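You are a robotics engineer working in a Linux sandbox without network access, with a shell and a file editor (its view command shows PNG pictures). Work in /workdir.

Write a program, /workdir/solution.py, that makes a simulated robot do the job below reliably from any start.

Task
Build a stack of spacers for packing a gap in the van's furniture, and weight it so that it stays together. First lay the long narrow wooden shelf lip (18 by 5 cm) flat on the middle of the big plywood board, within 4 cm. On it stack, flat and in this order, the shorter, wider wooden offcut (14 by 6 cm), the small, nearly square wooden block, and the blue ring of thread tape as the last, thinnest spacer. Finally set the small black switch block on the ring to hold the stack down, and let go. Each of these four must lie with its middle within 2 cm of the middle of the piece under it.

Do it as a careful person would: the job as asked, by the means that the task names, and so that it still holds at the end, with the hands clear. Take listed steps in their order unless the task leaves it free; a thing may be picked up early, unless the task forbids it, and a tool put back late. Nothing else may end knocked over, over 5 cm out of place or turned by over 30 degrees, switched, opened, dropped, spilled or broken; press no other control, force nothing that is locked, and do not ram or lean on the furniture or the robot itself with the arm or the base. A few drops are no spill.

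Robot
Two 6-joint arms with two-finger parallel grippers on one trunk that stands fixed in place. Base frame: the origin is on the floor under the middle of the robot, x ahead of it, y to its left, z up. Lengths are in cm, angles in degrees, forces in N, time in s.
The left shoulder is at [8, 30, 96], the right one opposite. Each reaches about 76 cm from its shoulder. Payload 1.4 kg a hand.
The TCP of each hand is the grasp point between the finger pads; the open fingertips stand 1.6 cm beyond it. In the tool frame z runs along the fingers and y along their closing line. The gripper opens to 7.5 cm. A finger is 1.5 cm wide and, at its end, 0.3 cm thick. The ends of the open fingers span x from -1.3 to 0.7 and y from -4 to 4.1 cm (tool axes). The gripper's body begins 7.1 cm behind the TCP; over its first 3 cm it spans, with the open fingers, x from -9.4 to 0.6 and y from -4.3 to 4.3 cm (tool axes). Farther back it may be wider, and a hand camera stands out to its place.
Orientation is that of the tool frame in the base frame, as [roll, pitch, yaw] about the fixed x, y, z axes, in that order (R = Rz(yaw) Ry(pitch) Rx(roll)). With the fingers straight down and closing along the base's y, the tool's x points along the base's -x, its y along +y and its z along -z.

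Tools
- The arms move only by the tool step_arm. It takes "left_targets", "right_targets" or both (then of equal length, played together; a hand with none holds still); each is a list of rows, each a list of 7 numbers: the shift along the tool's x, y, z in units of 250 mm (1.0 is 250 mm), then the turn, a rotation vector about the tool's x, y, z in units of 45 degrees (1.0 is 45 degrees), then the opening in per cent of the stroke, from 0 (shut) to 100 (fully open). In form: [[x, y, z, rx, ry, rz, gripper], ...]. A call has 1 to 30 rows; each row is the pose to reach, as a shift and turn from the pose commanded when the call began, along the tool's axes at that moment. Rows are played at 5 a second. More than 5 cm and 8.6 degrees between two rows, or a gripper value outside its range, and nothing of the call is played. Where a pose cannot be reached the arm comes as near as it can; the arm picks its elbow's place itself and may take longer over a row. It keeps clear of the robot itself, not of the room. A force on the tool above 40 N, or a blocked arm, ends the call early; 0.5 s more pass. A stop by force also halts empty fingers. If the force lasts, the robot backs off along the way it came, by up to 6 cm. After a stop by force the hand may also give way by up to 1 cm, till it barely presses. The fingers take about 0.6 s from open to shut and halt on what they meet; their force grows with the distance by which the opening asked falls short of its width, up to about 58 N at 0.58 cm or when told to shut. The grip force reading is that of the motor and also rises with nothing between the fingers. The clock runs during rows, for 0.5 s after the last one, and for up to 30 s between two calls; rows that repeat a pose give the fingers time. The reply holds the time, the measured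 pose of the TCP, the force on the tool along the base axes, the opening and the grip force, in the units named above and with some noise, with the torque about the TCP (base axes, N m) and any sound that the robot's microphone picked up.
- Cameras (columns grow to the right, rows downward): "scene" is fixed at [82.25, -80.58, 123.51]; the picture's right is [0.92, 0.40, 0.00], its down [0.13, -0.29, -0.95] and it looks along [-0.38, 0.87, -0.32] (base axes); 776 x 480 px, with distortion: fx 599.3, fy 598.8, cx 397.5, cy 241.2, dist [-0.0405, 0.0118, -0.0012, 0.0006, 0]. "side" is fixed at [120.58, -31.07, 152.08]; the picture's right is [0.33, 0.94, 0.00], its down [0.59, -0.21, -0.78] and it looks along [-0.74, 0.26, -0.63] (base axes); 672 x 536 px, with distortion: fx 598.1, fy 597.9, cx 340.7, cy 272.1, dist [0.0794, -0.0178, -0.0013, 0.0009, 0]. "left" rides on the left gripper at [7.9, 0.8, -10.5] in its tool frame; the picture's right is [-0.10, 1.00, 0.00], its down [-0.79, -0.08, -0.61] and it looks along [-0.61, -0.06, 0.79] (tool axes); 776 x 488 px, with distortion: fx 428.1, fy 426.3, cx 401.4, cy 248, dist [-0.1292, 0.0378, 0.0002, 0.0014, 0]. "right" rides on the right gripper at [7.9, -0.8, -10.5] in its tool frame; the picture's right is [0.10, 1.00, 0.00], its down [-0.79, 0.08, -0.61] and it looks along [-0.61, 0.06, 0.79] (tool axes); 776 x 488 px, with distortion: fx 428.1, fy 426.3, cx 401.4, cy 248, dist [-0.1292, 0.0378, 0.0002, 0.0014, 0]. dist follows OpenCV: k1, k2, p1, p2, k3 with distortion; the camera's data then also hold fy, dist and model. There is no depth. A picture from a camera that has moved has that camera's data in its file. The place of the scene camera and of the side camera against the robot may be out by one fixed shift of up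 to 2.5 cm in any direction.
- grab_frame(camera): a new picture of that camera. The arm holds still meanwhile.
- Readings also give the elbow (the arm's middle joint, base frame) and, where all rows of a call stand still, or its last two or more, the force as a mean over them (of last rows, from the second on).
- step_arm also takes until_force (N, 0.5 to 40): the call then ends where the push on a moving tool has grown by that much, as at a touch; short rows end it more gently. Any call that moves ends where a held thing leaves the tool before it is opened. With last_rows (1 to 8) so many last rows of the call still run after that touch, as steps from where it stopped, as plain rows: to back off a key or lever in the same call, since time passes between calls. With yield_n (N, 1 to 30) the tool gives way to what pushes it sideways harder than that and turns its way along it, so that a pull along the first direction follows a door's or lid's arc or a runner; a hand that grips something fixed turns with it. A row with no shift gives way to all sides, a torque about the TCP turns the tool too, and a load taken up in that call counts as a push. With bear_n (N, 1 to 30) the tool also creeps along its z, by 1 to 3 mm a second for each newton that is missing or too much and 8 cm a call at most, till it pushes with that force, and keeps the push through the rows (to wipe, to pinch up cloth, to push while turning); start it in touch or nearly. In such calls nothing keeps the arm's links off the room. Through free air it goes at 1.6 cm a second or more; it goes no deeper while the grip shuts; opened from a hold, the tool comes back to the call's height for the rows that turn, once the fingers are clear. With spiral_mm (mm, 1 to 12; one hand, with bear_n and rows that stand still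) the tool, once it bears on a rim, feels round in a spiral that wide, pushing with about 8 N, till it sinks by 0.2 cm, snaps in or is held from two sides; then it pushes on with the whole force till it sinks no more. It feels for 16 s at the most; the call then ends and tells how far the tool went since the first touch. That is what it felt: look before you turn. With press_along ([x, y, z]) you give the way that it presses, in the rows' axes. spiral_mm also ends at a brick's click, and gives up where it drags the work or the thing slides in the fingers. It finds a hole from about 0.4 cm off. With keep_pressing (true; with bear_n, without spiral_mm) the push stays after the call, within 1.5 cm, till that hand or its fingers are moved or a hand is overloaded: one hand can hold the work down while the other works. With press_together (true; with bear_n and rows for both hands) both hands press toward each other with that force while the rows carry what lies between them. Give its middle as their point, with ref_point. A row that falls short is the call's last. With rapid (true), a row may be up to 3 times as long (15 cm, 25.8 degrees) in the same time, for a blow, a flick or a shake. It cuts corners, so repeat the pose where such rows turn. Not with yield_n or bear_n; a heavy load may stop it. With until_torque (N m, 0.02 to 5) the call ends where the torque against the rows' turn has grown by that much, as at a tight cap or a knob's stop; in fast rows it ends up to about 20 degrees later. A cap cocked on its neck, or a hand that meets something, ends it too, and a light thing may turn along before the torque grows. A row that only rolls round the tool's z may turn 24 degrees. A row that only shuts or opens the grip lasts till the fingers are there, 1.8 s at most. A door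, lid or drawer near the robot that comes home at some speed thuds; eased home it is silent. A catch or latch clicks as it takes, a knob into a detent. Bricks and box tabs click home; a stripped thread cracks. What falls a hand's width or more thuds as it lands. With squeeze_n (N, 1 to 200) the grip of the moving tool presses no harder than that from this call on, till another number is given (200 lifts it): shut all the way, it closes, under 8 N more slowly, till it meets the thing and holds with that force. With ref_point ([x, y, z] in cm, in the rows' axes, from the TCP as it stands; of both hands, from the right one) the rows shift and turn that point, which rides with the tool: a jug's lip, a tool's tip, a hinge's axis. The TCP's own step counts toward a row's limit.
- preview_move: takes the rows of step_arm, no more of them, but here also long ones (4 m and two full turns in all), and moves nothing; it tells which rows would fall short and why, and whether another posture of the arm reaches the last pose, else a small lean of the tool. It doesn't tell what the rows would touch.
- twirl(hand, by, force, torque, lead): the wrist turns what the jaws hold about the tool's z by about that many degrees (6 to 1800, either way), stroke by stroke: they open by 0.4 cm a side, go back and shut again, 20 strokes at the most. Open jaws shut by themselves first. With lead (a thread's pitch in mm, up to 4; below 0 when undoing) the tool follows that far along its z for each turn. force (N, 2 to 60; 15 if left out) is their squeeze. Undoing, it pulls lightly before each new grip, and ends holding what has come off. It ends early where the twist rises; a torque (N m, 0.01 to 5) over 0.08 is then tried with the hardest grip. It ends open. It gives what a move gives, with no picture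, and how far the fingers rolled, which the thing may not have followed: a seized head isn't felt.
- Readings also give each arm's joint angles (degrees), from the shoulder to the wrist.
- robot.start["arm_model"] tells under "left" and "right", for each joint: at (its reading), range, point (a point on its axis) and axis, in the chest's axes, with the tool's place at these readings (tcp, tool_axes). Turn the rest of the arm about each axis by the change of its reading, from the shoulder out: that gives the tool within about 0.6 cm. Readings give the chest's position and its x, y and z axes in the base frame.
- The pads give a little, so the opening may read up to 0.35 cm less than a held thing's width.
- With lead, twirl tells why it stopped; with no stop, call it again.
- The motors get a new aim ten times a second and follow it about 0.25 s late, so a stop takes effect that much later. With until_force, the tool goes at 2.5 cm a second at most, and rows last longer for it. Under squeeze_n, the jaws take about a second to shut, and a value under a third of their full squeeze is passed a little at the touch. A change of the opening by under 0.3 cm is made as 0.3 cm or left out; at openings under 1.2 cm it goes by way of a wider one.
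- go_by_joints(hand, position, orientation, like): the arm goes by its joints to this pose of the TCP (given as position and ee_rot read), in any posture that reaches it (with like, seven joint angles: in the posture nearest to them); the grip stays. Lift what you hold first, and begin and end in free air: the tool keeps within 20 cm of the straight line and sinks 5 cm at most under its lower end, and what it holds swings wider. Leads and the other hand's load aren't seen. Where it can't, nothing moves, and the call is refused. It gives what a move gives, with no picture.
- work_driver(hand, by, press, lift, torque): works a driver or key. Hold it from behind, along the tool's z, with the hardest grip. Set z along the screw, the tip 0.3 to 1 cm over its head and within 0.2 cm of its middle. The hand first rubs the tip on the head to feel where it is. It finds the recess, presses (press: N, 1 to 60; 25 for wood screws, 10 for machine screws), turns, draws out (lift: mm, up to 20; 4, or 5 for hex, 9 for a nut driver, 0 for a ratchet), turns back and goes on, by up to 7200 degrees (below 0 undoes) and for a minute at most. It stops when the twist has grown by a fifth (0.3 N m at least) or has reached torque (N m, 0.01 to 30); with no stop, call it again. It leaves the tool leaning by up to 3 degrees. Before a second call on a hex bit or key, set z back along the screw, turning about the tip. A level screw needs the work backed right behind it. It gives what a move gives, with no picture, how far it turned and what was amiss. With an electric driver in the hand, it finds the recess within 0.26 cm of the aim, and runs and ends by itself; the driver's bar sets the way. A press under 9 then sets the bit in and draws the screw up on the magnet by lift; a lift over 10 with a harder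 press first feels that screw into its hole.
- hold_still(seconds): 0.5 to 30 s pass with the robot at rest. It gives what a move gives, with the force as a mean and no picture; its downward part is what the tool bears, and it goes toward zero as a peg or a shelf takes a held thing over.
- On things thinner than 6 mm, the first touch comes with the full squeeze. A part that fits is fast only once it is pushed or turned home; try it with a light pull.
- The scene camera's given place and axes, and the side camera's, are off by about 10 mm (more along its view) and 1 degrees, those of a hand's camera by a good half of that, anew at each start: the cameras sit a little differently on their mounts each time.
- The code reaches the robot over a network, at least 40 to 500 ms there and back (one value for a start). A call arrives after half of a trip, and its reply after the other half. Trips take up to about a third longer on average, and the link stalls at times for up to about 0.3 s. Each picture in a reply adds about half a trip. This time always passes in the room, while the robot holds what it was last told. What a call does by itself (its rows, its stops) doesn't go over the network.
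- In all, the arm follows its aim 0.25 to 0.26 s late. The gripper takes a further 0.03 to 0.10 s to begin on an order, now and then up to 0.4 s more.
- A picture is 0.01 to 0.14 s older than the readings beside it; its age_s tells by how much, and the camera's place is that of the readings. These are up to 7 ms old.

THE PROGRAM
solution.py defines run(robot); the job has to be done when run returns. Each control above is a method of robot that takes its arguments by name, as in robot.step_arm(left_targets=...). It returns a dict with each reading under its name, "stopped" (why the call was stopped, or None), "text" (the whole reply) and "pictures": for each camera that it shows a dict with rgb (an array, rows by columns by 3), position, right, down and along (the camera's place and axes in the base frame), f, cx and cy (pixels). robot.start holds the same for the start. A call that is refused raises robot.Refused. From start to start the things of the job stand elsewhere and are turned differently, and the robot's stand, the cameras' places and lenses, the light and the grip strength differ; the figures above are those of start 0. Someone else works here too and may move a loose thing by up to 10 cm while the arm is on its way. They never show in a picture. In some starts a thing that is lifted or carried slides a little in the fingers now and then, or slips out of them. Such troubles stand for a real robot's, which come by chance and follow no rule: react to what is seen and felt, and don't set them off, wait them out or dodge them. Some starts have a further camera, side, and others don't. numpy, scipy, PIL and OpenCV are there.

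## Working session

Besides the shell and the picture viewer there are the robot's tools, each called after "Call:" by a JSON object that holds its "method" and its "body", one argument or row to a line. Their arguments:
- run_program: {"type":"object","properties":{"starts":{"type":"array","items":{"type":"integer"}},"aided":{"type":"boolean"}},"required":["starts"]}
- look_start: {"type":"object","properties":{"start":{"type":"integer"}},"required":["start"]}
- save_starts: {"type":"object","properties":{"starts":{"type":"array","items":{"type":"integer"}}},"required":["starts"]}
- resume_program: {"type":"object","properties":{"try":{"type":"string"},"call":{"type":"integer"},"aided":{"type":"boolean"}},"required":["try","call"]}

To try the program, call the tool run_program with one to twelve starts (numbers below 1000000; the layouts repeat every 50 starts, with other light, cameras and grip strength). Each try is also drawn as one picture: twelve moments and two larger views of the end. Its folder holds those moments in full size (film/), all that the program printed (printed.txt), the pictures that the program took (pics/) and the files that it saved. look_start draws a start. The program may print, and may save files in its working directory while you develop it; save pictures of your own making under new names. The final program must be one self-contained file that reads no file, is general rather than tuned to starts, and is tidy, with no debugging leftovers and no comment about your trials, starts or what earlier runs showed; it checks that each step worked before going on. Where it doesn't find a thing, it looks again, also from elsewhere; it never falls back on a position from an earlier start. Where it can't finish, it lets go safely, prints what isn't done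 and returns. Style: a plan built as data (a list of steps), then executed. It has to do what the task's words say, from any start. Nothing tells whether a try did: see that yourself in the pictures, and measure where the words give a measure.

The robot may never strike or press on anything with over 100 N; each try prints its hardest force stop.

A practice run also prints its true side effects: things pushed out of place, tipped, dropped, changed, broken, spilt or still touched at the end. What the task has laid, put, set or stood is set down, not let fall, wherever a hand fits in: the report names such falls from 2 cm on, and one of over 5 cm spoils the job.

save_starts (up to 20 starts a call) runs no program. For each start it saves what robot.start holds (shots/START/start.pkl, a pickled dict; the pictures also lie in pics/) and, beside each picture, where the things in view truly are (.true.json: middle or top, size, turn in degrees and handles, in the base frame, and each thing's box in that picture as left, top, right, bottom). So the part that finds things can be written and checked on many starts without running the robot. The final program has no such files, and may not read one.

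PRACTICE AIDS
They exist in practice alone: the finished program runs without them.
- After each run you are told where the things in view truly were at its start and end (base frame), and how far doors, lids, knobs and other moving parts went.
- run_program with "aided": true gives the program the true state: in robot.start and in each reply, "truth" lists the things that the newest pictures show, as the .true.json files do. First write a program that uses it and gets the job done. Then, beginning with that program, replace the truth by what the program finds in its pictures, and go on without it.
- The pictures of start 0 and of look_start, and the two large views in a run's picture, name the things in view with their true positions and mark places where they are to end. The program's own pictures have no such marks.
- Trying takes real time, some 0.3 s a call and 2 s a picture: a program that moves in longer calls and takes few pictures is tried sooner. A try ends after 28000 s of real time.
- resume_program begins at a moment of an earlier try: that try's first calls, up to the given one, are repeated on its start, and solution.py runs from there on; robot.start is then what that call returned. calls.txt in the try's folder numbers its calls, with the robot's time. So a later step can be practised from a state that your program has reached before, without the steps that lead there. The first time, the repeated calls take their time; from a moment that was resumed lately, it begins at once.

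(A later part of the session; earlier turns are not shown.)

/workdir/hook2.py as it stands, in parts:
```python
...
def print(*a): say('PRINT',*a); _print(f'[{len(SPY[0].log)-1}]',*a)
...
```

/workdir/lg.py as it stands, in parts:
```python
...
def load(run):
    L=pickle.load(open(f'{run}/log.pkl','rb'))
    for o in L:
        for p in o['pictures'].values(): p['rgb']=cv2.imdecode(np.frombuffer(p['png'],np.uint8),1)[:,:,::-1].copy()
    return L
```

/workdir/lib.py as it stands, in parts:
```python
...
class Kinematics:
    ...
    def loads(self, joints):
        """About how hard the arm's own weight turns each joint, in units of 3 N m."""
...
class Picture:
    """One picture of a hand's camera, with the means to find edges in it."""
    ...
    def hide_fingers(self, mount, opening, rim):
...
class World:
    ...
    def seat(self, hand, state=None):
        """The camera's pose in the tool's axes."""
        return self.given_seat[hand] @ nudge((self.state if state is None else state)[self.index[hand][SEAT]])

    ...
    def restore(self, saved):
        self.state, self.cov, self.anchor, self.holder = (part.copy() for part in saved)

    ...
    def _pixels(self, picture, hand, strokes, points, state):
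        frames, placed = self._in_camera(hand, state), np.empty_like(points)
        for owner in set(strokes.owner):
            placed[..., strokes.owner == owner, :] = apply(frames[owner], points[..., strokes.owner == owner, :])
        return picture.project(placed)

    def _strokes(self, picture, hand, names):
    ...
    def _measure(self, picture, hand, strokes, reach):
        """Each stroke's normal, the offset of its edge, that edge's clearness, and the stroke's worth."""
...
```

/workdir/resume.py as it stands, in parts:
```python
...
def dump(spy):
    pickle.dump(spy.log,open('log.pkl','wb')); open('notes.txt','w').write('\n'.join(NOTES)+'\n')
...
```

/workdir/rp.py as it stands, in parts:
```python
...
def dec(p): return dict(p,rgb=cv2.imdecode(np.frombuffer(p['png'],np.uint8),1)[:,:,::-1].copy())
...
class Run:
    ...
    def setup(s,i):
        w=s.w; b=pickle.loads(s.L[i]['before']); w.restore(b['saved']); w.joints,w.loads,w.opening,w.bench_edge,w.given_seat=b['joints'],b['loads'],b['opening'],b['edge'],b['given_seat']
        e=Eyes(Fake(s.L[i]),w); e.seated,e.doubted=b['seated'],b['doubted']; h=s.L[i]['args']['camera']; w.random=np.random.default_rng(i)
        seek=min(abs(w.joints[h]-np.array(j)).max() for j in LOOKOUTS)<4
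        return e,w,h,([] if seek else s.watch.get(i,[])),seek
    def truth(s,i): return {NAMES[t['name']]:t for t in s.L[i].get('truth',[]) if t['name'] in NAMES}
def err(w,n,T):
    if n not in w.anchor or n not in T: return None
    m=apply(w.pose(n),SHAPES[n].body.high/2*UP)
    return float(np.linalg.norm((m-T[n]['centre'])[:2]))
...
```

```bash
cd /workdir && cat src/i_work.py
```

```text
# ---------------------------------------------------------------- the work

# Joint readings from which a hand's camera sees the bench from above.
LOOKOUTS = ([55, 7, 58, 84, 130, -112], [5, -5, 67, 83, 106, -112], [22, 21, 39, 83, 63, 107],
            [-16, -5, 78, 70, 55, 97], [34, 20, 45, 72, 100, -108])
SHOULDER, WRIST = [1], [3, 4]      # the joints that make the last, fine moves
CUBE = np.array(list(product((-0.8, 0.8), repeat=3)))


def home(hand):
    return tool_frame([37, 36 * SIDE[hand], 105], 0, 15)


class Eyes:
    """Keeps the world up to date by the hands' cameras."""

    def __init__(self, robot, world):
        self.robot, self.world = robot, world
        self.seated, self.edges = set(), []
        self.doubted = set()      # things that a picture did not show where they were last seen

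    def knows(self, *names):
        return all(name in self.world.anchor and name not in self.doubted for name in names)

    def need(self, *names):
        for name in names:
            if not self.knows(name):
                raise Trouble(f"the {SHAPES[name].title} is no longer where it was")

    def _picture(self, hand):
        """A new picture, with the robot's own parts left out."""
        world, other = self.world, OTHER[hand]
        picture = Picture(self.robot.grab_frame(camera=hand)["pictures"][hand])
        if hand not in self.seated and world.opening[hand] > FULL_OPENING - 0.2:
            saved = world.save()
            if world.observe(picture, hand, ["fingers"], trust=0.2)["fingers"].share > 0.9:
                self.seated.add(hand)
            else:
                world.restore(saved)
        picture.hide_fingers(world.seat(hand), world.opening[hand], 6 if hand in self.seated else 12)
        to_camera = inverse(world.camera(hand))
        for side, blade in product((1, -1), (FINGER_BULK[:, 2] > -2, FINGER_BULK[:, 2] < -1.5)):
            points = finger_points(FINGER_BULK[blade], world.opening[other], side)
            picture.hide(apply(to_camera @ world.tool(other), points))
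        for *middle, radius in world.bulk(other)[1:]:
            picture.hide(apply(to_camera, middle) + radius * CUBE)
        return picture

    def look(self, hand, watch=(), seek=False):
        """Fits the world to a new picture. The watched things may have moved; lost ones are sought if asked."""
        world, picture = self.world, self._picture(hand)
        load = world.held_by(hand)
        if load:
            world.loosen(load, CREPT)
            self._refit(picture, hand, load, [SLID])
        lying = sorted((name for name in world.anchor if not world.holder[name]), key=lambda name: -world.pose(name)[2, 3])
        saved, firm = world.save(), [name for name in lying if name not in watch and self.knows(name)]
        poor = [name for name, fit in world.observe(picture, hand, firm).items() if fit.due > 6 and fit.share < 0.6]
        if poor:
            world.restore(saved)
            world.observe(picture, hand, [name for name in firm if name not in poor])
        for name in lying:
            if name not in firm or name in poor:
                self._check(picture, hand, name, strictly=name in watch or seek)
                if seek and name in self.doubted:
                    self._seek(picture, hand, name)
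        if seek:
            self.edges += filter(None, [bench_edge(picture, world.camera(hand))])
            world.bench_edge = np.median(self.edges) if self.edges else world.bench_edge
            for name in SHAPES:
                if name not in world.anchor:
                    self._seek(picture, hand, name)
        note("look", self, hand, picture)

    def _check(self, picture, hand, name, strictly):
        """Follows a thing that lies about where it lay, or else comes to doubt it."""
        world, saved = self.world, self.world.save()
        may_tip = world.pose(name)[2, 3] > BENCH_Z + 0.2 and (SHAPES[name].body.tone != "wood" or name in self.doubted)
        fit = self._refit(picture, hand, name, [NUDGED, TIPPED] if may_tip else [NUDGED])
        if fit.convinces(name):
            self.doubted.discard(name)
        elif name in self.doubted or fit.share < (0.55 if strictly else 0.8):
            world.restore(saved)
            if strictly and fit.due > 6 and world.uppermost(name) == name:
                self.doubted.add(name)

    def _refit(self, picture, hand, name, doubts):
        """Fits a thing as it was known, and as if it had moved. Keeps the best of these, and gives its fit."""
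        world, saved, trials = self.world, self.world.save(), []
        for doubt in [None, *doubts]:
            if doubt is not None:
                world.loosen(name, doubt)
            fit = world.observe(picture, hand, [name])[name]
            note("refit", self, name, doubt, fit)
            due = max(fit.due, trials[0][1].due) if trials else fit.due
            missed = (fit.due + due) / 2 - fit.met + bool(trials) * (1 + 0.05 * due)
            trials.append((missed, fit, world.save()))
            world.restore(saved)
            if trials[0][1].due < 6 or missed < 1 + 0.05 * due:
                break
        _, fit, state = min(trials, key=lambda trial: trial[0])
        if fit.share > 0.55:
            world.restore(state)
        return fit

    def _seek(self, picture, hand, name):
        """Looks for a thing on the bench and on the other things."""
        world, saved = self.world, self.world.save()
        world.forget(name)
        levels = [None, *(other for other in world.anchor if self.knows(other) and not world.holder[other])]
        if any(find(world, hand, picture, name, under, self.doubted) for under in levels):
            self.doubted.discard(name)
        else:
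            world.restore(saved)


class Worker:
    """Takes, lays and draws things in, and checks each of these as it goes."""

    def __init__(self, robot):
        self.world = World(robot.start)
        self.eyes = Eyes(robot, self.world)
        self.arms = {hand: Arm(robot, self.world, hand) for hand in HANDS}
        self.width = {}
        self.tried = {name: [] for name in SHAPES}

    # ---- moving

    def start(self):
        """Brings both hands up from in front of the bench, and looks round."""
        for hand, arm in self.arms.items():
            arm.glide(shifted(self.world.tool(hand), 9 * UP), 3)
            arm.follow([arm.reach(home(hand))], 4)
            self.eyes.look(hand)
        self.survey([], least=2)

    def survey(self, names, least=0):
        """Looks from above, from one place after another, till these things are known."""
        lookouts = [(np.array(joints, float), hand) for joints, hand in product(LOOKOUTS, HANDS)]
        for count, (joints, hand) in enumerate(lookouts):
            if count >= least and self.eyes.knows(*names):
                return
            if not self.world.held_by(hand):
                self.park(OTHER[hand])
                if Room(self.world, hand).of_arms(joints) > 4:
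                    self.go(hand, joints)
                    self.eyes.look(hand, seek=True)
        if not self.eyes.knows(*names):
            raise Trouble("I can't find the " + " or the ".join(SHAPES[name].title for name in names if not self.eyes.knows(name)))

    def park(self, hand):
        """Takes an empty hand out of the way."""
        if not self.world.held_by(hand) and apart(self.world.tool(hand), home(hand))[0] > 5:
            self.go(hand, Room(self.world, hand).posture(home(hand)))

    def go(self, hand, joints, lift=0.0):
        if joints is None:
            raise Trouble(f"the {hand} arm can't reach there")
        for waypoint in Room(self.world, hand).route(joints, lift):
            self.arms[hand].follow([waypoint], 2.0 if self.world.held_by(hand) else 3.5)
            self.check_hold(hand)

    def back_off(self, hand):
        self.arms[hand].glide(Room(self.world, hand).way_out())

    def check_hold(self, hand):
        load = self.world.held_by(hand)
        if load and self.world.opening[hand] < self.width[hand] - 0.8:
            self.world.forget(load)
            raise Trouble(f"the {SHAPES[load].title} has slipped out of the fingers")

    def recover(self):
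        """After a trouble: learns what the hands still hold, and takes them clear."""
        for hand, arm in self.arms.items():
            with reported():
                if self.world.held_by(hand):
                    arm.set_jaws(0, SHAPES[self.world.held_by(hand)].squeeze)
                    self.check_hold(hand)
            with reported():
                if Room(self.world, hand).at(self.world.tool(hand)) < TRAVEL_ROOM:
                    self.back_off(hand)
                if not self.world.held_by(hand) and arm.grip < 100:
                    arm.set_jaws(FULL_OPENING)

    def finish(self):
        """Sets down whatever is still held, and takes both hands clear."""
        for hand, arm in self.arms.items():
            load = self.world.held_by(hand)
            with reported():
                if load:
                    self.lay(load, spots_on_bench(self.world, load), aim=1.0)
            with reported():
                if self.world.held_by(hand):
                    drop = Room(self.world, hand).at(self.world.tool(hand))
                    arm.glide(shifted(self.world.tool(hand), -drop * UP), 0.5)
                    self.release(hand, self.world.pose(load))
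        for hand in HANDS:
            with reported():
                self.park(hand)

    # ---- handling

    def _line_up(self, name, grip):
        """Brings the open fingers round a thing in stages, with a look at each."""
        world, hand, title = self.world, grip.hand, SHAPES[name].title
        planned, play = world.pose(name), (FULL_OPENING - SHAPES[name].span(grip.tool[:, 1])) / 2
        stages = [(APPROACH, [2, 2, 2]), (3.2, [0.35, min(0.35, play / 2), 0.35]), (0, [0.25, 0.3, 0.25])]

        def tool(stage):
            return world.pose(name) @ grip.tool @ frame([0, 0, -stages[stage][0]])

        self.park(OTHER[hand])
        self.go(hand, Room(world, hand).posture(tool(0), margin=1))
        stage = 0
        for count in range(16):
            self.eyes.look(hand, watch=[name])
            self.eyes.need(name)
            if np.greater(apart(planned, world.pose(name)), (2, 12)).any():
                raise Trouble(f"the {title} has been moved")
            error, (back, allowed) = inverse(tool(stage)) @ world.tool(hand), stages[stage]
            note("lineup", self, name, back, error)
            if (abs(error[:3, 3]) < allowed).all() and apart(error, np.eye(4))[1] < 2.5 + back:
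                if not back:
                    return
                stage += 1
            elif not back and error[2, 3] < -0.9:      # a finger has come down on the thing
                stage -= 1
            self.arms[hand].settle(tool(stage), within=0.12, tries=2 + count // 5)
        raise Trouble(f"the fingers don't get round the {title}")

    def take(self, name, grip):
        world, hand, arm, shape = self.world, grip.hand, self.arms[grip.hand], SHAPES[name]
        width = shape.span(grip.tool[:, 1])
        self._line_up(name, grip)
        arm.set_jaws(0, squeeze=10)
        self.width[hand] = arm.set_jaws(0, shape.squeeze)
        note("gripped", self, name, hand, width)
        if not width - 0.5 < self.width[hand] < width + 0.25:
            arm.set_jaws(FULL_OPENING)
            self.eyes.doubted.add(name)
            raise Trouble(f"the fingers missed the {shape.title}")
        # The pads have lined the thing up across the jaws; along them it lies as it did.
        miss = inverse(world.tool(hand)) @ world.pose(name) @ grip.tool
        miss = nudge(np.r_[miss[:3, 3], turn_vector(miss[:3, :3])] * [1, 0, 1, 0, 1, 0])
        world.put(name, world.tool(hand) @ miss @ inverse(grip.tool), GRIPPED, holder=hand)
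        arm.glide(shifted(world.tool(hand), 1.5 * UP - 0.3 * ahead(bearing(world.tool(hand)[:, 2]))))
        self.back_off(hand)
        self.check_hold(hand)
        self.eyes.look(hand)

    def lay(self, name, spots, aim):
        """Sets the held piece down on the best of the spots, no more than aim off. Gives whether one is in reach."""
        world, hand = self.world, self.world.holder[name]
        planned = best_goal(world, name, hand, inverse(world.local(name)), spots)[0]
        if planned is None:
            return False
        under, rise = spots[0].under, spots[0].rise
        support, first = ([under, "ring"] if rise else [under], world.middle(under)) if under else ([], None)

        def goal():
            return shifted(planned, world.middle(under) - first) if under else planned

        def tool(height):
            return shifted(goal(), (rise + height) * UP) @ inverse(world.local(name))

        def look():
            self.check_hold(hand)
            if rise:
                rock_ring(world, world.pose(name)[2, 3] - goal()[2, 3])
            self.eyes.look(hand, watch=support)
            self.eyes.need(*support)
            if apart(goal(), planned)[0] > 2:
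                raise Trouble(f"the place for the {SHAPES[name].title} has been moved")
            note("error", self, name, True, world.pose(name)[:3, 3] - goal()[:3, 3])

        self.park(OTHER[hand])
        self.go(hand, Room(world, hand).posture(tool(HOVER), margin=0.5), lift=2.5)
        for height in (HOVER, 0.7):
            for count in range(4):
                if height < HOVER or count:
                    self.arms[hand].settle(tool(height), within=0.15, tries=2)
                look()
                if apart(world.tool(hand), tool(height))[0] < 0.45 * height and lean_of(world.pose(name)) < 1 + height:
                    break
            if apart(world.tool(hand), tool(height))[0] > 1:
                raise Trouble(f"the {SHAPES[name].title} doesn't come over its place")
        self._ease_down(name, goal, look, aim, rise)
        self.release(hand, flat(*world.pose(name)[:2, 3], goal()[2, 3], yaw_of(world.pose(name))))
        if (name, under) == ("ring", "block"):
            rock_ring(world)
        self.eyes.look(hand, watch=[*support, name])
        return True

    def _ease_down(self, name, goal, look, aim, rise):
        """Centres the held piece by the wrist and lowers it by the shoulder, till a look finds it in place."""
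        world, arm, seen = self.world, self.arms[self.world.holder[name]], True
        for patience in np.linspace(0, 1, 50):      # the longer it takes, the less is asked
            pose = world.pose(name)
            off = pose[:3, 3] - goal()[:3, 3]
            gap = off[2] - 0.6 * (pose[2, 3] - apply(pose, SHAPES[name].rim)[:, 2].min())
            free = gap - rise
            centred = np.linalg.norm(off[:2]) < aim * (1 + patience) * (1 if free > 0.15 else 1.4)
            level, down = lean_of(pose) < 2 + 3 * patience, gap < 0.08 + 0.5 * patience
            note("error", self, name, False, off)
            if centred and level and not seen and (down or free > 0.3):
                look()
                seen = True
                continue
            if centred and level and down:
                return
            if not level or not centred and np.linalg.norm(off[:2]) > 0.4:
                arm.glide(shifted(goal(), (rise + 0.5) * UP) @ inverse(world.local(name)))
            elif centred:
                arm.trim(pose[:3, 3], -(gap + 0.05) * UP, SHOULDER, [2])
            elif free < 0.15:
                arm.trim(pose[:3, 3], (0.4 - free) * UP, SHOULDER, [2])
            else:
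                arm.trim(pose[:3, 3], -off, WRIST, [0, 1])
            seen = False
            self.check_hold(arm.hand)
        raise Trouble(f"the {SHAPES[name].title} doesn't come to its place")

    def release(self, hand, pose):
        """Lets go of a piece that then lies in about this pose, and takes the hand off it."""
        name, arm = self.world.held_by(hand), self.arms[hand]
        note("release", self, name, hand)
        self.world.put(name, pose, LAID)
        arm.set_jaws(self.width[hand] + 0.6)
        arm.set_jaws(FULL_OPENING)
        self.back_off(hand)

    def pull(self, name, hand, path):
        world, arm, planned = self.world, self.arms[hand], self.world.pose(name)
        self.park(OTHER[hand])
        self.go(hand, Room(world, hand).posture(shifted(path[0], 3 * UP - 7 * ahead(bearing(path[0][:, 2])))))
        self.eyes.look(hand, watch=[name])
        self.eyes.need(name)
        if np.greater(apart(planned, world.pose(name)), (0.8, 5)).any():
            raise Trouble(f"the {SHAPES[name].title} has been moved")
        arm.set_jaws(0, squeeze=10)
        arm.glide(shifted(path[0], UP), 2)
        arm.settle(path[0], within=0.3)
        arm.settle(path[1], within=0.25)
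        world.forget(name)
        arm.follow([arm.reach(tool) for tool in path[2:]], 0.6)
        arm.glide(shifted(path[-1], 3.5 * UP + ahead(bearing(path[-1][:, 2]))))
        arm.set_jaws(FULL_OPENING)


# ---------------------------------------------------------------- the plan

FLAT = 6


@dataclass
class Step:
    piece: str
    under: str
    spots: object        # gives the places for the piece
    within: float        # how far its middle may lie from that of the thing under it
    aim: float           # how exactly it is set down
    lean: float = FLAT   # how far it may lean until the stack is weighted


PLAN = [
    Step("lip", "board", partial(in_middle, slack=2.2), within=3.4, aim=0.3),
    Step("offcut", "lip", partial(in_middle, slack=0.6), within=1.7, aim=0.25),
    Step("block", "offcut", partial(in_middle, slack=0.6), within=1.7, aim=0.25),
    Step("ring", "block", on_nut, within=1.4, aim=0.17, lean=25),
    Step("switch", "ring", against_lean, within=1.8, aim=0.25),
]
MOST_ROUNDS, MOST_REPEATS = 45, 4


def is_done(eyes, step):
    world = eyes.world
    if not eyes.knows(step.piece, step.under) or world.holder[step.piece] or world.holder[step.under]:
        return False
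    off = world.pose(step.piece)[:3, 3] - world.middle(step.under)
    return np.linalg.norm(off[:2]) < step.within and abs(off[2]) < 0.4 \
        and lean_of(world.pose(step.piece)) < step.lean and lean_of(world.pose(step.under)) < FLAT


def advance(worker, step):
    """Does the next thing that this step needs."""
    world = worker.world
    load = next(filter(None, map(world.held_by, HANDS)), None)
    if not worker.eyes.knows(step.piece, step.under):
        return worker.survey([step.piece, step.under])
    spots = step.spots(world, step.under)
    in_the_way = [name for name in map(world.uppermost, (step.piece, step.under)) if name not in (step.piece, step.under)]
    if load:
        if not (load == step.piece and not in_the_way and worker.lay(load, spots, step.aim)) \
                and not worker.lay(load, spots_on_bench(world, load), 1.0):
            raise Trouble(f"there is no place for the {SHAPES[load].title}")
        return None
    name = in_the_way[0] if in_the_way else step.piece
    if not worker.eyes.knows(name):
        return worker.survey([name])
    grip = best_grip(world, name, spots, worker.tried[name])[0] if name == step.piece else None
    if not grip and world.pose(name)[2, 3] < BENCH_Z + 0.3:
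        pull = best_pull(world, name, spots)
        if pull:
            return worker.pull(name, *pull)
    grip = grip or best_grip(world, name, spots_on_bench(world, name), worker.tried[name])[0]
    if not grip:
        raise Trouble(f"the {SHAPES[name].title} is out of reach")
    worker.tried[name].append(grip)
    note("grip", worker, name, grip)
    return worker.take(name, grip)


def run(robot):
    worker, troubles = Worker(robot), []
    with reported():
        worker.start()
    for _ in range(MOST_ROUNDS):
        step = next((step for step in PLAN if not is_done(worker.eyes, step)), None)
        if step is None or troubles and troubles.count(troubles[-1]) >= MOST_REPEATS:
            break
        try:
            advance(worker, step)
        except Trouble as trouble:
            print("Trouble:", trouble)
            troubles.append(str(trouble))
            worker.recover()
    worker.finish()
    for step in PLAN:
        if not is_done(worker.eyes, replace(step, lean=FLAT)):
            print(f"Not done: the {SHAPES[step.piece].title} on the {SHAPES[step.under].title}")


def note(*args):
    pass
```

```bash
cd /workdir && cat rp.py rs.py mk.sh build.sh ed.py; cat hook2.py 2>/dev/null | head -80
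```

```text
"""replay logged looks with the present lib; usage rp.py OUT PREFIX... ; env ONLY=seek|near"""
import sys,os,glob,pickle,re,time
import numpy as np,cv2
import lib
from lib import *
np.set_printoptions(precision=2,suppress=True,linewidth=200)
NAMES={'plywood offcut':'board','shelf lip':'lip','bamboo offcut':'offcut','mounting block':'block','thread tape':'ring','switch block':'switch'}
UNDER={'lip':['board'],'offcut':['lip'],'block':['offcut'],'ring':['block'],'switch':['block','ring']}
def dec(p): return dict(p,rgb=cv2.imdecode(np.frombuffer(p['png'],np.uint8),1)[:,:,::-1].copy())
class Fake:
    def __init__(s,r): s.r=r
    def grab_frame(s,camera): return {'pictures':{camera:dec(s.r['pictures'][camera])}}
class Run:
    def __init__(s,d):
        s.d=d=d if '/' in d else 'runs/'+d; s.L=L=pickle.load(open(d+'/log.pkl','rb'))
        st=dict(L[0]); st['pictures']={c:dec(p) for c,p in L[0]['pictures'].items()}; s.w=World(st)
        s.watch={}; cur=[]
        for l in open(d+'/notes.txt'):
            p=l.split()
            if len(p)<3 or not p[0].isdigit(): continue
            if p[2]=='GRIP': cur=[p[3]]
            elif p[2]=='gripped': cur=('first',p[3])
            elif p[2]=='RELEASE': cur=('last',p[3])
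            elif p[2]=='look':
                if type(cur) is tuple:
                    s.watch[int(p[0])]=[] if cur[0]=='first' else UNDER[cur[1]]+[cur[1]]; cur=UNDER[cur[1]] if cur[0]=='first' else []
                else: s.watch[int(p[0])]=cur
    def setup(s,i):
        w=s.w; b=pickle.loads(s.L[i]['before']); w.restore(b['saved']); w.joints,w.loads,w.opening,w.bench_edge,w.given_seat=b['joints'],b['loads'],b['opening'],b['edge'],b['given_seat']
        e=Eyes(Fake(s.L[i]),w); e.seated,e.doubted=b['seated'],b['doubted']; h=s.L[i]['args']['camera']; w.random=np.random.default_rng(i)
        seek=min(abs(w.joints[h]-np.array(j)).max() for j in LOOKOUTS)<4
        return e,w,h,([] if seek else s.watch.get(i,[])),seek
    def truth(s,i): return {NAMES[t['name']]:t for t in s.L[i].get('truth',[]) if t['name'] in NAMES}
def err(w,n,T):
    if n not in w.anchor or n not in T: return None
    m=apply(w.pose(n),SHAPES[n].body.high/2*UP)
    return float(np.linalg.norm((m-T[n]['centre'])[:2]))
def one(d):
    R=Run(d); out=[]
    for i,r in enumerate(R.L):
        if r['call']!='grab_frame': continue
        e,w,h,watch,seek=R.setup(i); T=R.truth(i)
        if os.environ.get('ONLY','seek' if seek else 'near')!=('seek' if seek else 'near'): continue
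        pre={n:err(w,n,T) for n in SHAPES}; pd=set(e.doubted); last={}
        lib.note=lambda kind,k,*a:last.update(pic=a[1]) if kind=='look' else None
        t=time.time(); e.look(h,watch=watch,seek=seek); f=w.fits(last['pic'],h,list(w.anchor))
        out.append(dict(run=d[5:],i=i,seek=seek,watch=watch,load=w.held_by(h),pre=pre,post={n:err(w,n,T) for n in SHAPES},known=set(w.anchor),pd=pd,d=set(e.doubted),fits={n:(x.whole,x.due,x.met) for n,x in f.items()},
           lean={n:(lean_of(w.pose(n)),T[n]['tilt']) for n in w.anchor if n in T},seated=h in e.seated,t=time.time()-t))
    return out
if __name__=='__main__':
    from multiprocessing import Pool
    cv2.setNumThreads(1)
    ds=sorted(sum((glob.glob(f'runs/{a}*') for a in sys.argv[2:]),[]))
    pickle.dump(sum(Pool(2).map(one,ds,1),[]),open(sys.argv[1],'wb'))
import sys,pickle,numpy as np
O=pickle.load(open(sys.argv[1],'rb')); print(len(O),'looks',f"{sum(o['t'] for o in O):.0f}s",'unseated',sum(not o['seated'] for o in O))
S=lambda o,n:'%.0f/%.0f'%o['fits'][n][:0:-1] if n in o['fits'] else '-'
G={k:[] for k in ('false doubt','missed move','wrong','lean')}
for o in O:
    tag=o['run'][1:].replace('_start','.')+':'+str(o['i'])
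    for n,e in o['post'].items():
        p=o['pre'][n]
        if n in o['d'] and n not in o['pd'] and p is not None and p<1.2: G['false doubt'].append(f'{tag} {n[:3]} {S(o,n)}')
        if e is not None and e>1.5 and n not in o['d']:
            if p is not None and p>1.5:
                if n in o['watch']: G['missed move'].append(f'{tag} {n[:3]} {e:.1f} {S(o,n)}')
            else: G['wrong'].append(f'{tag} {n[:3]} {e:.1f} {S(o,n)}')
        if n in o['lean'] and (n in o['watch'] or n==o['load']) and abs(np.subtract(*o['lean'][n]))>4 and n not in o['d']: G['lean'].append(f"{tag} {n[:3]} {o['lean'][n][0]:.0f}v{o['lean'][n][1]}")
for k,v in G.items(): print(k,len(v),'|',', '.join(v[:40]))
for n in ('board','lip','offcut','block','ring','switch'):
    sh=[o['fits'][n][2]/o['fits'][n][1] for o in O if n in o['watch'] and n in o['fits'] and o['fits'][n][1]>6 and (o['post'][n] or 0)<1.2]
    hs=[o['fits'][n][2]/o['fits'][n][1] for o in O if n==o['load'] and o['fits'][n][1]>6]
    fd=sum(o['seek'] and n in o['known'] and o['pre'][n] is None and o['post'][n] is not None and o['post'][n]<1.5 for o in O)
    print(n,'watched',np.percentile(sh,[1,5,25,50]).round(2) if sh else '','held',np.percentile(hs,[1,5,25,50]).round(2) if hs else '','found',fd)
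#!/bin/bash
cd /workdir; ./build.sh; cat lib.py hook2.py > solution.py; python3 -m py_compile solution.py
#!/bin/bash
cd /workdir; cat src/[a-y]_*.py > lib.py
def sub(f,a,b,n=1):
    f=f if '/' in f else '/workdir/src/'+f
    s=open(f).read(); assert s.count(a)>=1,(f,a); assert n==0 or s.count(a)==n,(f,a,s.count(a)); open(f,'w').write(s.replace(a,b))


# ---- development only
import pickle, traceback, os
np.set_printoptions(precision=2, suppress=True, linewidth=220)
NAMES={'plywood offcut':'board','shelf lip':'lip','bamboo offcut':'offcut','mounting block':'block','thread tape':'ring','switch block':'switch'}
def truth_list(o): return o['truth'] if isinstance(o['truth'],list) else o['truth']['things']
def slim(r):
    o={k:v for k,v in r.items() if k!='pictures'}
    o['pictures']={c:dict(p) for c,p in r.get('pictures',{}).items()}
    for p in o['pictures'].values(): p['png']=cv2.imencode('.png',np.asarray(p.pop('rgb'))[:,:,::-1])[1].tobytes()
    return o
CAP=520; NOTES=[]; SPY=[]; WORKER=[]
def snap(k):
    w=k.world
    return pickle.dumps(dict(saved=w.save(),joints=w.joints,loads=w.loads,opening=w.opening,edge=w.bench_edge,seated=k.eyes.seated,doubted=k.eyes.doubted,width=k.width,given_seat=w.given_seat,
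        arms={h:{a:getattr(x,a) for a in ('command','aim','lag','way','grip')} for h,x in k.arms.items()}))
class Spy:
    def __init__(s,robot): s._r=robot; s.start=robot.start; s.Refused=robot.Refused; s.log=[dict(slim(robot.start),call='start')]; s.truth={}; s.time=0
    def __getattr__(s,k):
        def f(**kw):
            if len(s.log)>CAP: raise RuntimeError('call cap')
            before=snap(WORKER[0]) if WORKER else None
            r=getattr(s._r,k)(**kw); s.log.append(dict(slim(r),call=k,args=kw,before=before)); s.time=r.get('time',s.time)
            if k=='grab_frame' and r.get('truth'): s.truth.update({NAMES[t['name']]:t for t in truth_list(r) if t['name'] in NAMES})
            if r.get('stopped'): say('STOPPED',r['stopped'])
            return r
        return f
def say(*a): NOTES.append(f'{len(SPY[0].log)-1} {SPY[0].time:.0f}s '+' '.join(map(str,a)))
def draw(w,pic,hand,text=''):
    im=np.ascontiguousarray(pic.rgb[:,:,::-1].astype(np.uint8))
    st=w._strokes(pic,hand,[n for n in w.anchor]+['fingers'])
    if len(st.owner):
        a,b=w._pixels(pic,hand,st,np.array([st.a,st.b]),w.state); n,off,cl,wo=w._measure(pic,hand,st,2.5)
        for p,q,o,c,k in zip(a,b,off,cl,wo):
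            if k>0: cv2.line(im,tuple((((p*.75+q*.25)+.5)*16-8).astype(int).tolist()),tuple((((p*.25+q*.75)+.5)*16-8).astype(int).tolist()),(0,255,0) if abs(o)<1.5 and c>.3 else (0,0,255),1,cv2.LINE_AA,4)
    cv2.putText(im,text,(5,20),0,.7,(0,255,255),2)
    return im
REFITS=[]
def note(kind,k,*a):
    w=k.world; T=SPY[0].truth
    if kind=='refit':
        tag={id(None):'=',id(SLID):'S',id(NUDGED):'N',id(TIPPED):'T'}.get(id(a[1]),'?')
        REFITS.append((a[0][:3] if a[1] is None else '')+f'{tag}{a[2].met:.0f}/{a[2].due:.0f}')
    elif kind=='look':
        hand,pic=a; lost=sorted(k.doubted); f=w.fits(pic,hand,list(w.anchor))
        say('look',hand[0],'*' if hand not in k.seated else '',' '.join(f'{n[:3]}{x.share:.2f}/{x.due:.0f}' for n,x in f.items() if x.due>3),'|',' '.join(REFITS),'DOUBT '+str(lost) if lost else ''); REFITS.clear()
        if 'ring' in w.anchor and 'block' in w.anchor and w.pose('ring')[2,3]>96 and not w.holder['ring'] and all(n in T for n in ('ring','block')):
            rel=lambda n:(np.array(T[n]['centre'])-T['block']['centre'])[:2]; mid=lambda n:(apply(w.pose(n),SHAPES[n].body.high/2*UP)-w.middle('block'))[:2]
            say('    ring est',mid('ring'),f"{lean_of(w.pose('ring')):.0f} true",rel('ring'),T['ring']['tilt'],*(['switch est',mid('switch'),'true',rel('switch'),T['switch']['tilt']] if 'switch' in T and 'switch' in w.anchor and T['switch']['centre'][2]>100 else []))
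        os.makedirs('looks',exist_ok=True); cv2.imwrite(f'looks/{len(SPY[0].log)-1:03d}.jpg',draw(w,pic,hand,str(len(SPY[0].log)-1)),[1,85])
    elif kind=='error':
        s=''
        if a[1] and a[0] in T: s=f" true {np.array(T[a[0]]['centre'][:2])} {T[a[0]]['foot_top_z'][0]} tilt {T[a[0]]['tilt']}"
        say('  seen' if a[1] else '  felt',a[0],a[2],f'lean {lean_of(w.pose(a[0])):.1f}',s)
    elif kind=='grip':
        t=w.pose(a[0])@a[1].tool; say('GRIP',a[0],a[1].hand,f'at {w.pose(a[0])[:3,3]} yaw {yaw_of(w.pose(a[0])):.0f} hd {bearing(t[:,2]):.0f} tilt {180-lean_of(t):.0f} short {np.linalg.norm(a[1].tool[:2,3]):.1f} edge {w.bench_edge:.1f}')
    elif kind=='lineup': say('  lineup',a[1],a[2][:3,3],f'{apart(a[2],np.eye(4))[1]:.1f}')
    elif kind=='gripped': say('gripped',a[0],f'{k.width[a[1]]:.2f} of {a[2]:.2f}')
    else: say(kind.upper(),*[x for x in a if isinstance(x,str)])
_run=run; _init=Worker.__init__; _print=print
def _new_init(s,r): _init(s,r); WORKER[:]=[s]
Worker.__init__=_new_init
def print(*a): say('PRINT',*a); _print(f'[{len(SPY[0].log)-1}]',*a)
def run(robot):
    spy=Spy(robot); SPY[:]=[spy]
    try: _run(spy)
    except Exception: say(traceback.format_exc()); _print(traceback.format_exc()[-600:])
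    finally:
        if WORKER:
            w=WORKER[0].world
            for n in w.anchor: say('END',n,w.pose(n)[:3,3],f'lean {lean_of(w.pose(n)):.1f}')
        pickle.dump(spy.log,open('log.pkl','wb')); open('notes.txt','w').write('\n'.join(NOTES)+'\n')
```

```bash
cd /workdir && cat mv.py nt.py sm.py; ls runs | tail -20; python3 rs.py r0.pkl
```

```text
import cv2,numpy as np,sys
ims=[]
sc=float(sys.argv[1]); crop=eval(sys.argv[2])
for a in sys.argv[3:]:
    r,cs=a.split(':')
    for c in cs.split(','):
        im=cv2.imread(f'runs/{r}/looks/{int(c):03d}.jpg')
        if crop: im=im[crop[1]:crop[3],crop[0]:crop[2]].copy(); cv2.putText(im,c,(3,14),0,.5,(0,255,255),1)
        ims.append(cv2.resize(im,None,fx=sc,fy=sc,interpolation=cv2.INTER_CUBIC))
n=2 if ims[0].shape[1]>450 else 3
while len(ims)%n: ims.append(np.zeros_like(ims[0]))
cv2.imwrite('v/a.png',np.vstack([np.hstack(ims[i:i+n]) for i in range(0,len(ims),n)]))
import sys,re
run,a,b=sys.argv[1],int(sys.argv[2]),int(sys.argv[3]); skip=sys.argv[4] if len(sys.argv)>4 else 'felt'
last=None
for l in open(f'runs/{run}/notes.txt'):
    p=l.split()
    if not p or not p[0].isdigit() or not a<=int(p[0])<=b or re.search(skip,l): continue
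    t=' '.join(p[2:]).replace('[ ','[')
    if t.startswith('look'): t='look '+p[3]+' '+t.split('|')[1].strip()
    if t.startswith('ring est'):
        key=re.findall(r'true [^a-z]*',t)
        if key==last: continue
        last=key
    print(p[0],t[:140])
import sys,re,glob
for d in sorted(sum((glob.glob(f'runs/{a}*') for a in sys.argv[1:]),[])):
    try: N=open(d+'/notes.txt').read().split('\n')
    except Exception: print(d,'no notes'); continue
    print('==',d,[l for l in N if l.strip()][-1].split(' END')[0])
    seq=[]
    for l in N:
        p=l.split()
        if ' GRIP ' in l: seq.append(f"{p[0]}:{p[3][:3]}-{p[4][0]}{re.search(r'tilt (\d+)',l)[1]}")
        elif 'RELEASE' in l: seq.append(f'{p[0]}:rel')
        elif 'PRINT' in l or 'STOPPED' in l or 'Error' in l: seq.append('['+p[0]+' '+' '.join(p[3:])[:90].replace('Trouble: ','')+']')
    print('  ',' '.join(seq))
    R=[l for l in N if 'ring est' in l]
    for l in R[:1]+R[-1:]: print('  ',re.sub(r'\s+',' ',l))
020_start8
020_start9
021_start10
021_start11
021_start12
021_start13
021_start14
021_start15
021_start16
021_start6
022_start17
022_start18
022_start19
022_start20
022_start21
022_start22
022_start23
022_start24
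022_start25
022_start26
1038 looks 810s unseated 408
false doubt 6 | 22.20:69 boa 7/37, 22.22:107 off 7/14, 22.22:120 off 2/12, 22.23:83 lip 12/29, 22.26:128 off 26/80, 22.26:209 swi 6/23
missed move 6 | 22.20:202 swi 5.4 16/23, 22.20:205 swi 5.3 16/20, 22.20:207 swi 5.3 13/20, 22.20:210 swi 6.6 14/25, 22.21:21 lip 5.5 15/24, 22.26:140 off 3.7 13/23
wrong 15 | 22.17:9 lip 1.6 33/33, 22.17:9 rin 1.7 10/11, 22.17:9 swi 1.5 6/6, 22.19:9 off 2.3 22/22, 22.20:9 lip 4.9 27/28, 22.21:9 lip 2.2 31/34, 22.21:9 blo 1.6 20/20, 22.21:9 rin 1.5 10/11, 22.21:9 swi 1.7 5/5, 22.26:9 boa 2.7 42/42, 22.26:9 off 2.8 18/18, 22.26:9 blo 2.3 18/18, 22.26:9 rin 2.2 10/11, 22.26:9 swi 2.2 7/7, 22.26:14 lip 1.7 23/23
lean 19 | 21.10:183 rin 0v7, 21.12:155 rin 2v8, 21.12:159 rin 0v6, 21.12:162 rin 0v6, 21.16:175 swi 9v1, 21.16:177 swi 0v9, 21.16:179 swi 0v10, 21.16:181 swi 2v8, 22.19:182 swi 9v0, 22.19:185 swi 12v0, 22.19:188 swi 12v0, 22.19:191 swi 12v0, 22.19:196 swi 14v1, 22.19:200 swi 1v12, 22.19:202 swi 0v12, 22.19:204 swi 1v12, 22.23:197 rin 0v6, 22.26:231 swi 0v6, 22.26:234 swi 0v6
board watched [0.58 0.8  0.89 0.93] held  found 17
lip watched [0.67 0.79 0.9  0.94] held [0.74 0.79 0.87 0.94] found 30
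offcut watched [0.42 0.75 0.91 0.95] held [0.86 0.92 0.96 0.98] found 16
block watched [0.69 0.78 0.85 0.89] held [0.78 0.79 0.84 0.88] found 16
ring watched [0.79 0.86 0.92 0.96] held [0.78 0.85 0.94 0.98] found 14
switch watched [0.51 0.72 0.87 0.93] held [0.68 0.76 0.86 0.94] found 15
```

```bash
cd /workdir && python3 mv.py 0.62 None 022_start20:202,206,210 022_start19:182,190,204 && python3 nt.py 022_start20 196 216 | cut -c1-170
```

```text
[ WARN:0@0.026] global loadsave.cpp:275 findDecoder imread_('runs/022_start20/looks/206.jpg'): can't open/read file: check file path/integrity
Traceback (most recent call last):
  File "/workdir/mv.py", line 9, in <module>
    ims.append(cv2.resize(im,None,fx=sc,fy=sc,interpolation=cv2.INTER_CUBIC))
               ~~~~~~~~~~^^^^^^^^^^^^^^^^^^^^^^^^^^^^^^^^^^^^^^^^^^^^^^^^^^^
cv2.error: OpenCV(4.12.0) /io/opencv/modules/imgproc/src/resize.cpp:4208: error: (-215:Assertion failed) !ssize.empty() in function 'resize'
```

```bash
cd /workdir && python3 mv.py 0.62 None 022_start20:202,207,210 022_start19:182,191,204 && python3 nt.py 022_start20 196 216 | cut -c1-170
```

```text
199 look l rin=24/25 blo=31/33 boa=4/7 N7/7
199 ring est [0.23 0.72] 18 true [0.3 0.7] 18
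199 GRIP switch left at [53.04 11.96 89.99] yaw 89 hd -1 tilt 58 short 0.8 edge 46.5
202 look l swi=16/23 N12/21
202 lineup 7.5 [-0.08 -0.04 0.06] 0.4
205 look l swi=16/20 N15/20
205 lineup 3.2 [-0.36 -0.22 0.01] 0.5
207 look l off=10/18 N13/18 swi=13/20 N14/22
207 lineup 3.2 [-0.03 0.05 -0.08] 0.3
210 look l swi=14/25 N13/21
210 lineup 0 [-0.02 -0.06 -0.1 ] 0.2
212 gripped switch 0.00 of 5.48
213 PRINT Trouble: the fingers missed the switch block
```

View /workdir/v/a.png

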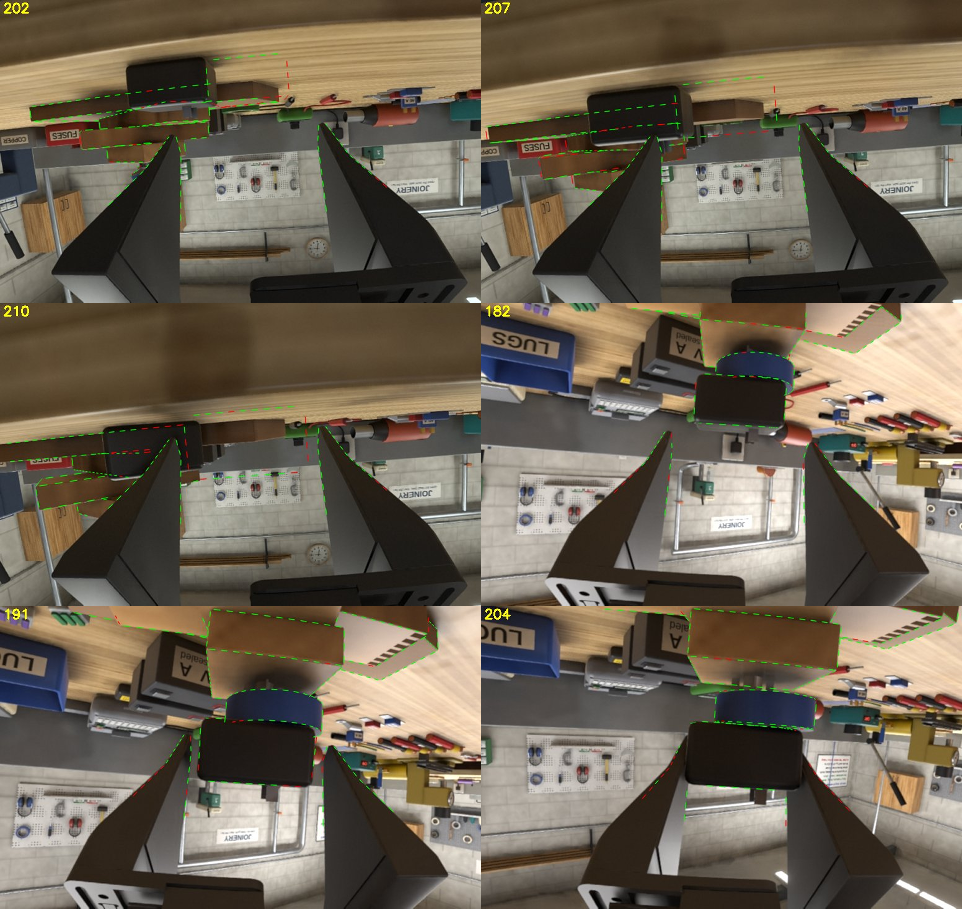

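```bash
cd /workdir && cat > st1.py <<'E'
import rp,glob,pickle,sys
from rp import *
def one(d):
    R=Run(d); out=[]
    idx=[i for i,r in enumerate(R.L) if r['call']=='grab_frame']
    for i in idx:
        if i+1>=len(R.L): continue
        e,w,h,watch,seek=R.setup(i); T=R.truth(i)
        b=pickle.loads(R.L[i+1]['before']); w.restore(b['saved'])
        names=[n for n in ('ring','switch') if n in w.anchor and (err(w,n,T) or 9)<1.3]
        if not names: continue
        pic=Picture(dec(R.L[i]['pictures'][h])); pic.hide_fingers(w.seat(h),w.opening[h],6)
        st=w._strokes(pic,h,names)
        if not len(st.owner): continue
        n,off,cl,wo=w._measure(pic,h,st,2.5)
        m=w._pixels(pic,h,st,(st.a+st.b)/2,w.state)+n*(off[:,None]+3)
        x,y=np.clip(np.rint(m),0,pic.size-1).astype(int).T
        c=pic.log[y,x]-pic.bench_colour
        for nm in names:
            k=(st.owner==nm)&(wo>0)
            if wo[k].sum()>5: out.append((d[5:],i,nm,seek,c[k].sum(axis=1),c[k,2]-c[k,0],wo[k]))
    return out
from multiprocessing import Pool
cv2.setNumThreads(1)
O=sum(Pool(2).map(one,sorted(glob.glob('runs/02[12]_*')),1),[])
pickle.dump(O,open('st1.pkl','wb'))
for nm in ('ring','switch'):
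  for sk in (0,1):
    o=[x for x in O if x[2]==nm and x[3]==sk]
    print(nm,sk,len(o),'light',np.percentile(np.concatenate([x[4] for x in o]),[1,5,25,50,75,95,99]).round(2),'blue',np.percentile(np.concatenate([x[5] for x in o]),[1,5,25,50,75,95,99]).round(2))
E
OMP_NUM_THREADS=1 python3 st1.py
```

```text
ring 0 529 light [-4.95 -3.63 -2.64 -1.42 -0.46  0.35  0.91] blue [-0.06  0.26  0.64  0.85  1.04  1.22  1.3 ]
ring 1 73 light [-3.17 -2.52 -1.31 -0.96 -0.45 -0.18 -0.06] blue [0.75 0.85 0.93 0.99 1.14 1.25 1.33]
switch 0 379 light [-5.97 -5.46 -4.25 -3.42 -1.66 -0.15  0.47] blue [-0.3  -0.17 -0.    0.25  0.38  0.47  0.61]
switch 1 48 light [-4.49 -4.24 -3.7  -2.55 -2.13 -1.48 -0.95] blue [-0.11 -0.09  0.02  0.35  0.38  0.43  0.44]
```

```bash
cd /workdir && cat > st2.py <<'E'
import pickle,numpy as np
O=pickle.load(open('st1.pkl','rb'))
for nm,f in (('ring',lambda x,t:x[5]>t),('switch',lambda x,t:x[4]<-t)):
  for t in ((0.3,0.45,0.6) if nm=='ring' else (0.5,1,1.5,2)):
    o=[x for x in O if x[2]==nm]; s=np.array([(f(x,t)*x[6]).sum()/x[6].sum() for x in o])
    print(nm,t,np.percentile(s,[0,1,5,25,50]).round(2),[(o[i][0][1:].replace('_start','.'),o[i][1]) for i in np.argsort(s)[:5]])
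E
python3 st2.py
```

```text
ring 0.3 [0.27 0.47 0.66 0.97 1.  ] [('22.24', 232), ('22.22', 92), ('22.18', 154), ('22.20', 69), ('22.24', 221)]
ring 0.45 [0.05 0.31 0.53 0.85 0.98] [('22.23', 158), ('22.24', 232), ('22.22', 92), ('21.12', 192), ('22.26', 227)]
ring 0.6 [0.   0.22 0.35 0.71 0.89] [('22.23', 158), ('22.24', 150), ('22.22', 92), ('22.24', 147), ('21.12', 192)]
switch 0.5 [0.27 0.61 0.74 0.9  1.  ] [('22.20', 69), ('22.25', 126), ('21.13', 153), ('21.13', 155), ('22.23', 88)]
switch 1 [0.21 0.49 0.63 0.79 0.99] [('22.25', 126), ('22.20', 69), ('22.24', 208), ('22.26', 183), ('22.26', 234)]
switch 1.5 [0.   0.2  0.49 0.72 0.89] [('22.20', 69), ('22.20', 179), ('22.26', 183), ('21.11', 154), ('22.25', 126)]
switch 2 [0.   0.05 0.37 0.61 0.75] [('21.11', 154), ('22.26', 183), ('22.20', 179), ('22.20', 69), ('21.14', 132)]
```

```bash
cd /workdir && cat > st1.py <<'E'
import rp,glob,pickle,sys
from rp import *
def one(d):
    R=Run(d); out=[]
    idx=[i for i,r in enumerate(R.L) if r['call']=='grab_frame']
    for i in idx:
        if i+1>=len(R.L): continue
        e,w,h,watch,seek=R.setup(i); T=R.truth(i)
        b=pickle.loads(R.L[i+1]['before']); w.restore(b['saved'])
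        names=[n for n in ('ring','switch') if n in w.anchor and err(w,n,T) is not None]
        if not names: continue
        pic=Picture(dec(R.L[i]['pictures'][h])); pic.hide_fingers(w.seat(h),w.opening[h],6)
        st=w._strokes(pic,h,names)
        if not len(st.owner): continue
        n,off,cl,wo=w._measure(pic,h,st,2.5)
        m=w._pixels(pic,h,st,(st.a+st.b)/2,w.state)+n*(4)
        x,y=np.clip(np.rint(m),0,pic.size-1).astype(int).T
        c=pic.log[y,x]
        for nm in names:
            k=(st.owner==nm)&(wo>0)
            if wo[k].sum()>5: out.append(dict(run=d[6:].replace('_start','.'),i=i,nm=nm,seek=seek,c=c[k],wo=wo[k],bench=pic.bench_colour,pct=np.percentile(pic.log.sum(axis=2),[50,75,90]),med=np.median(pic.log.reshape(-1,3),axis=0),err=err(w,nm,T)))
    return out
from multiprocessing import Pool
cv2.setNumThreads(1)
O=sum(Pool(2).map(one,sorted(glob.glob('runs/02[12]_*')),1),[])
pickle.dump(O,open('st1.pkl','wb'))
E
OMP_NUM_THREADS=1 python3 st1.py; cat > st2.py <<'E'
import pickle,numpy as np
O=pickle.load(open('st1.pkl','rb'))
def show(nm,tag,f):
    o=[x for x in O if x['nm']==nm]; s=np.array([(f(x)*x['wo']).sum()/x['wo'].sum() for x in o]); g=np.array([x['err']<1.3 and (x['run'],x['i'])!=('22.20',69) for x in o]); bad=np.array([x['err']>3 for x in o])
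    print(nm,tag,np.percentile(s[g],[0,1,5,25]).round(2),[f"{o[i]['run']}:{o[i]['i']}" for i in np.argsort(s+~g)[:3]],'bad',np.sort(s[bad]).round(1)[-12:])
for t in (0.15,0.3,0.45): show('ring',f'b{t}',lambda x:(x['c']-x['bench'])@[-1,0,1]>t)
for t in (-0.1,0,0.1): show('ring',f'abs{t}',lambda x:(x['c'])@[-1,0,1]>t)
for t in (1,1.5,2,2.5): show('switch',f'p75 {t}',lambda x:x['c'].sum(axis=1)<x['pct'][1]-t)
for t in (60,75,90): show('switch',f'abs {t}',lambda x:np.exp(x['c']).max(axis=1)-12<t)
E
python3 st2.py
```

```text
ring b0.15 [0.59 0.69 0.83 1.  ] ['22.24:232', '21.10:212', '22.24:203'] bad [1.]
ring b0.3 [0.27 0.49 0.69 0.99] ['22.24:232', '22.23:158', '21.10:212'] bad [1.]
ring b0.45 [0.   0.36 0.58 0.88] ['22.23:158', '22.24:232', '21.12:192'] bad [1.]
ring abs-0.1 [0.05 0.37 0.64 0.94] ['22.23:158', '22.24:232', '21.12:192'] bad [1.]
ring abs0 [0.   0.27 0.58 0.85] ['22.23:158', '22.22:92', '22.17:129'] bad [1.]
ring abs0.1 [0.   0.23 0.49 0.73] ['22.23:158', '22.22:92', '22.24:174'] bad [1.]
switch p75 1 [0.58 0.66 0.72 0.87] ['21.6:29', '22.23:73', '22.23:88'] bad [0.9 0.9 0.9 1.  1.  1.  1.  1.  1.  1.  1.  1. ]
switch p75 1.5 [0.28 0.56 0.66 0.78] ['22.25:126', '22.24:36', '22.26:231'] bad [0.6 0.7 0.7 0.7 0.7 0.8 0.8 0.8 1.  1.  1.  1. ]
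switch p75 2 [0.   0.36 0.53 0.69] ['22.26:183', '22.25:126', '22.24:36'] bad [0.4 0.4 0.4 0.4 0.5 0.5 0.6 0.7 0.9 0.9 1.  1. ]
switch p75 2.5 [0.   0.11 0.34 0.6 ] ['22.26:183', '22.20:179', '21.11:154'] bad [0.3 0.3 0.4 0.4 0.4 0.5 0.5 0.7 0.9 0.9 1.  1. ]
switch abs 60 [0.23 0.28 0.35 0.64] ['21.13:9', '21.10:175', '22.17:46'] bad [0.3 0.3 0.4 0.4 0.5 0.5 0.5 0.7 0.7 0.8 0.9 1. ]
switch abs 75 [0.29 0.44 0.57 0.72] ['22.24:36', '21.10:183', '22.24:86'] bad [0.5 0.5 0.6 0.6 0.7 0.7 0.8 0.8 0.9 0.9 1.  1. ]
switch abs 90 [0.29 0.62 0.68 0.8 ] ['22.24:36', '21.10:183', '21.6:29'] bad [0.8 0.9 0.9 0.9 0.9 0.9 0.9 1.  1.  1.  1.  1. ]
```

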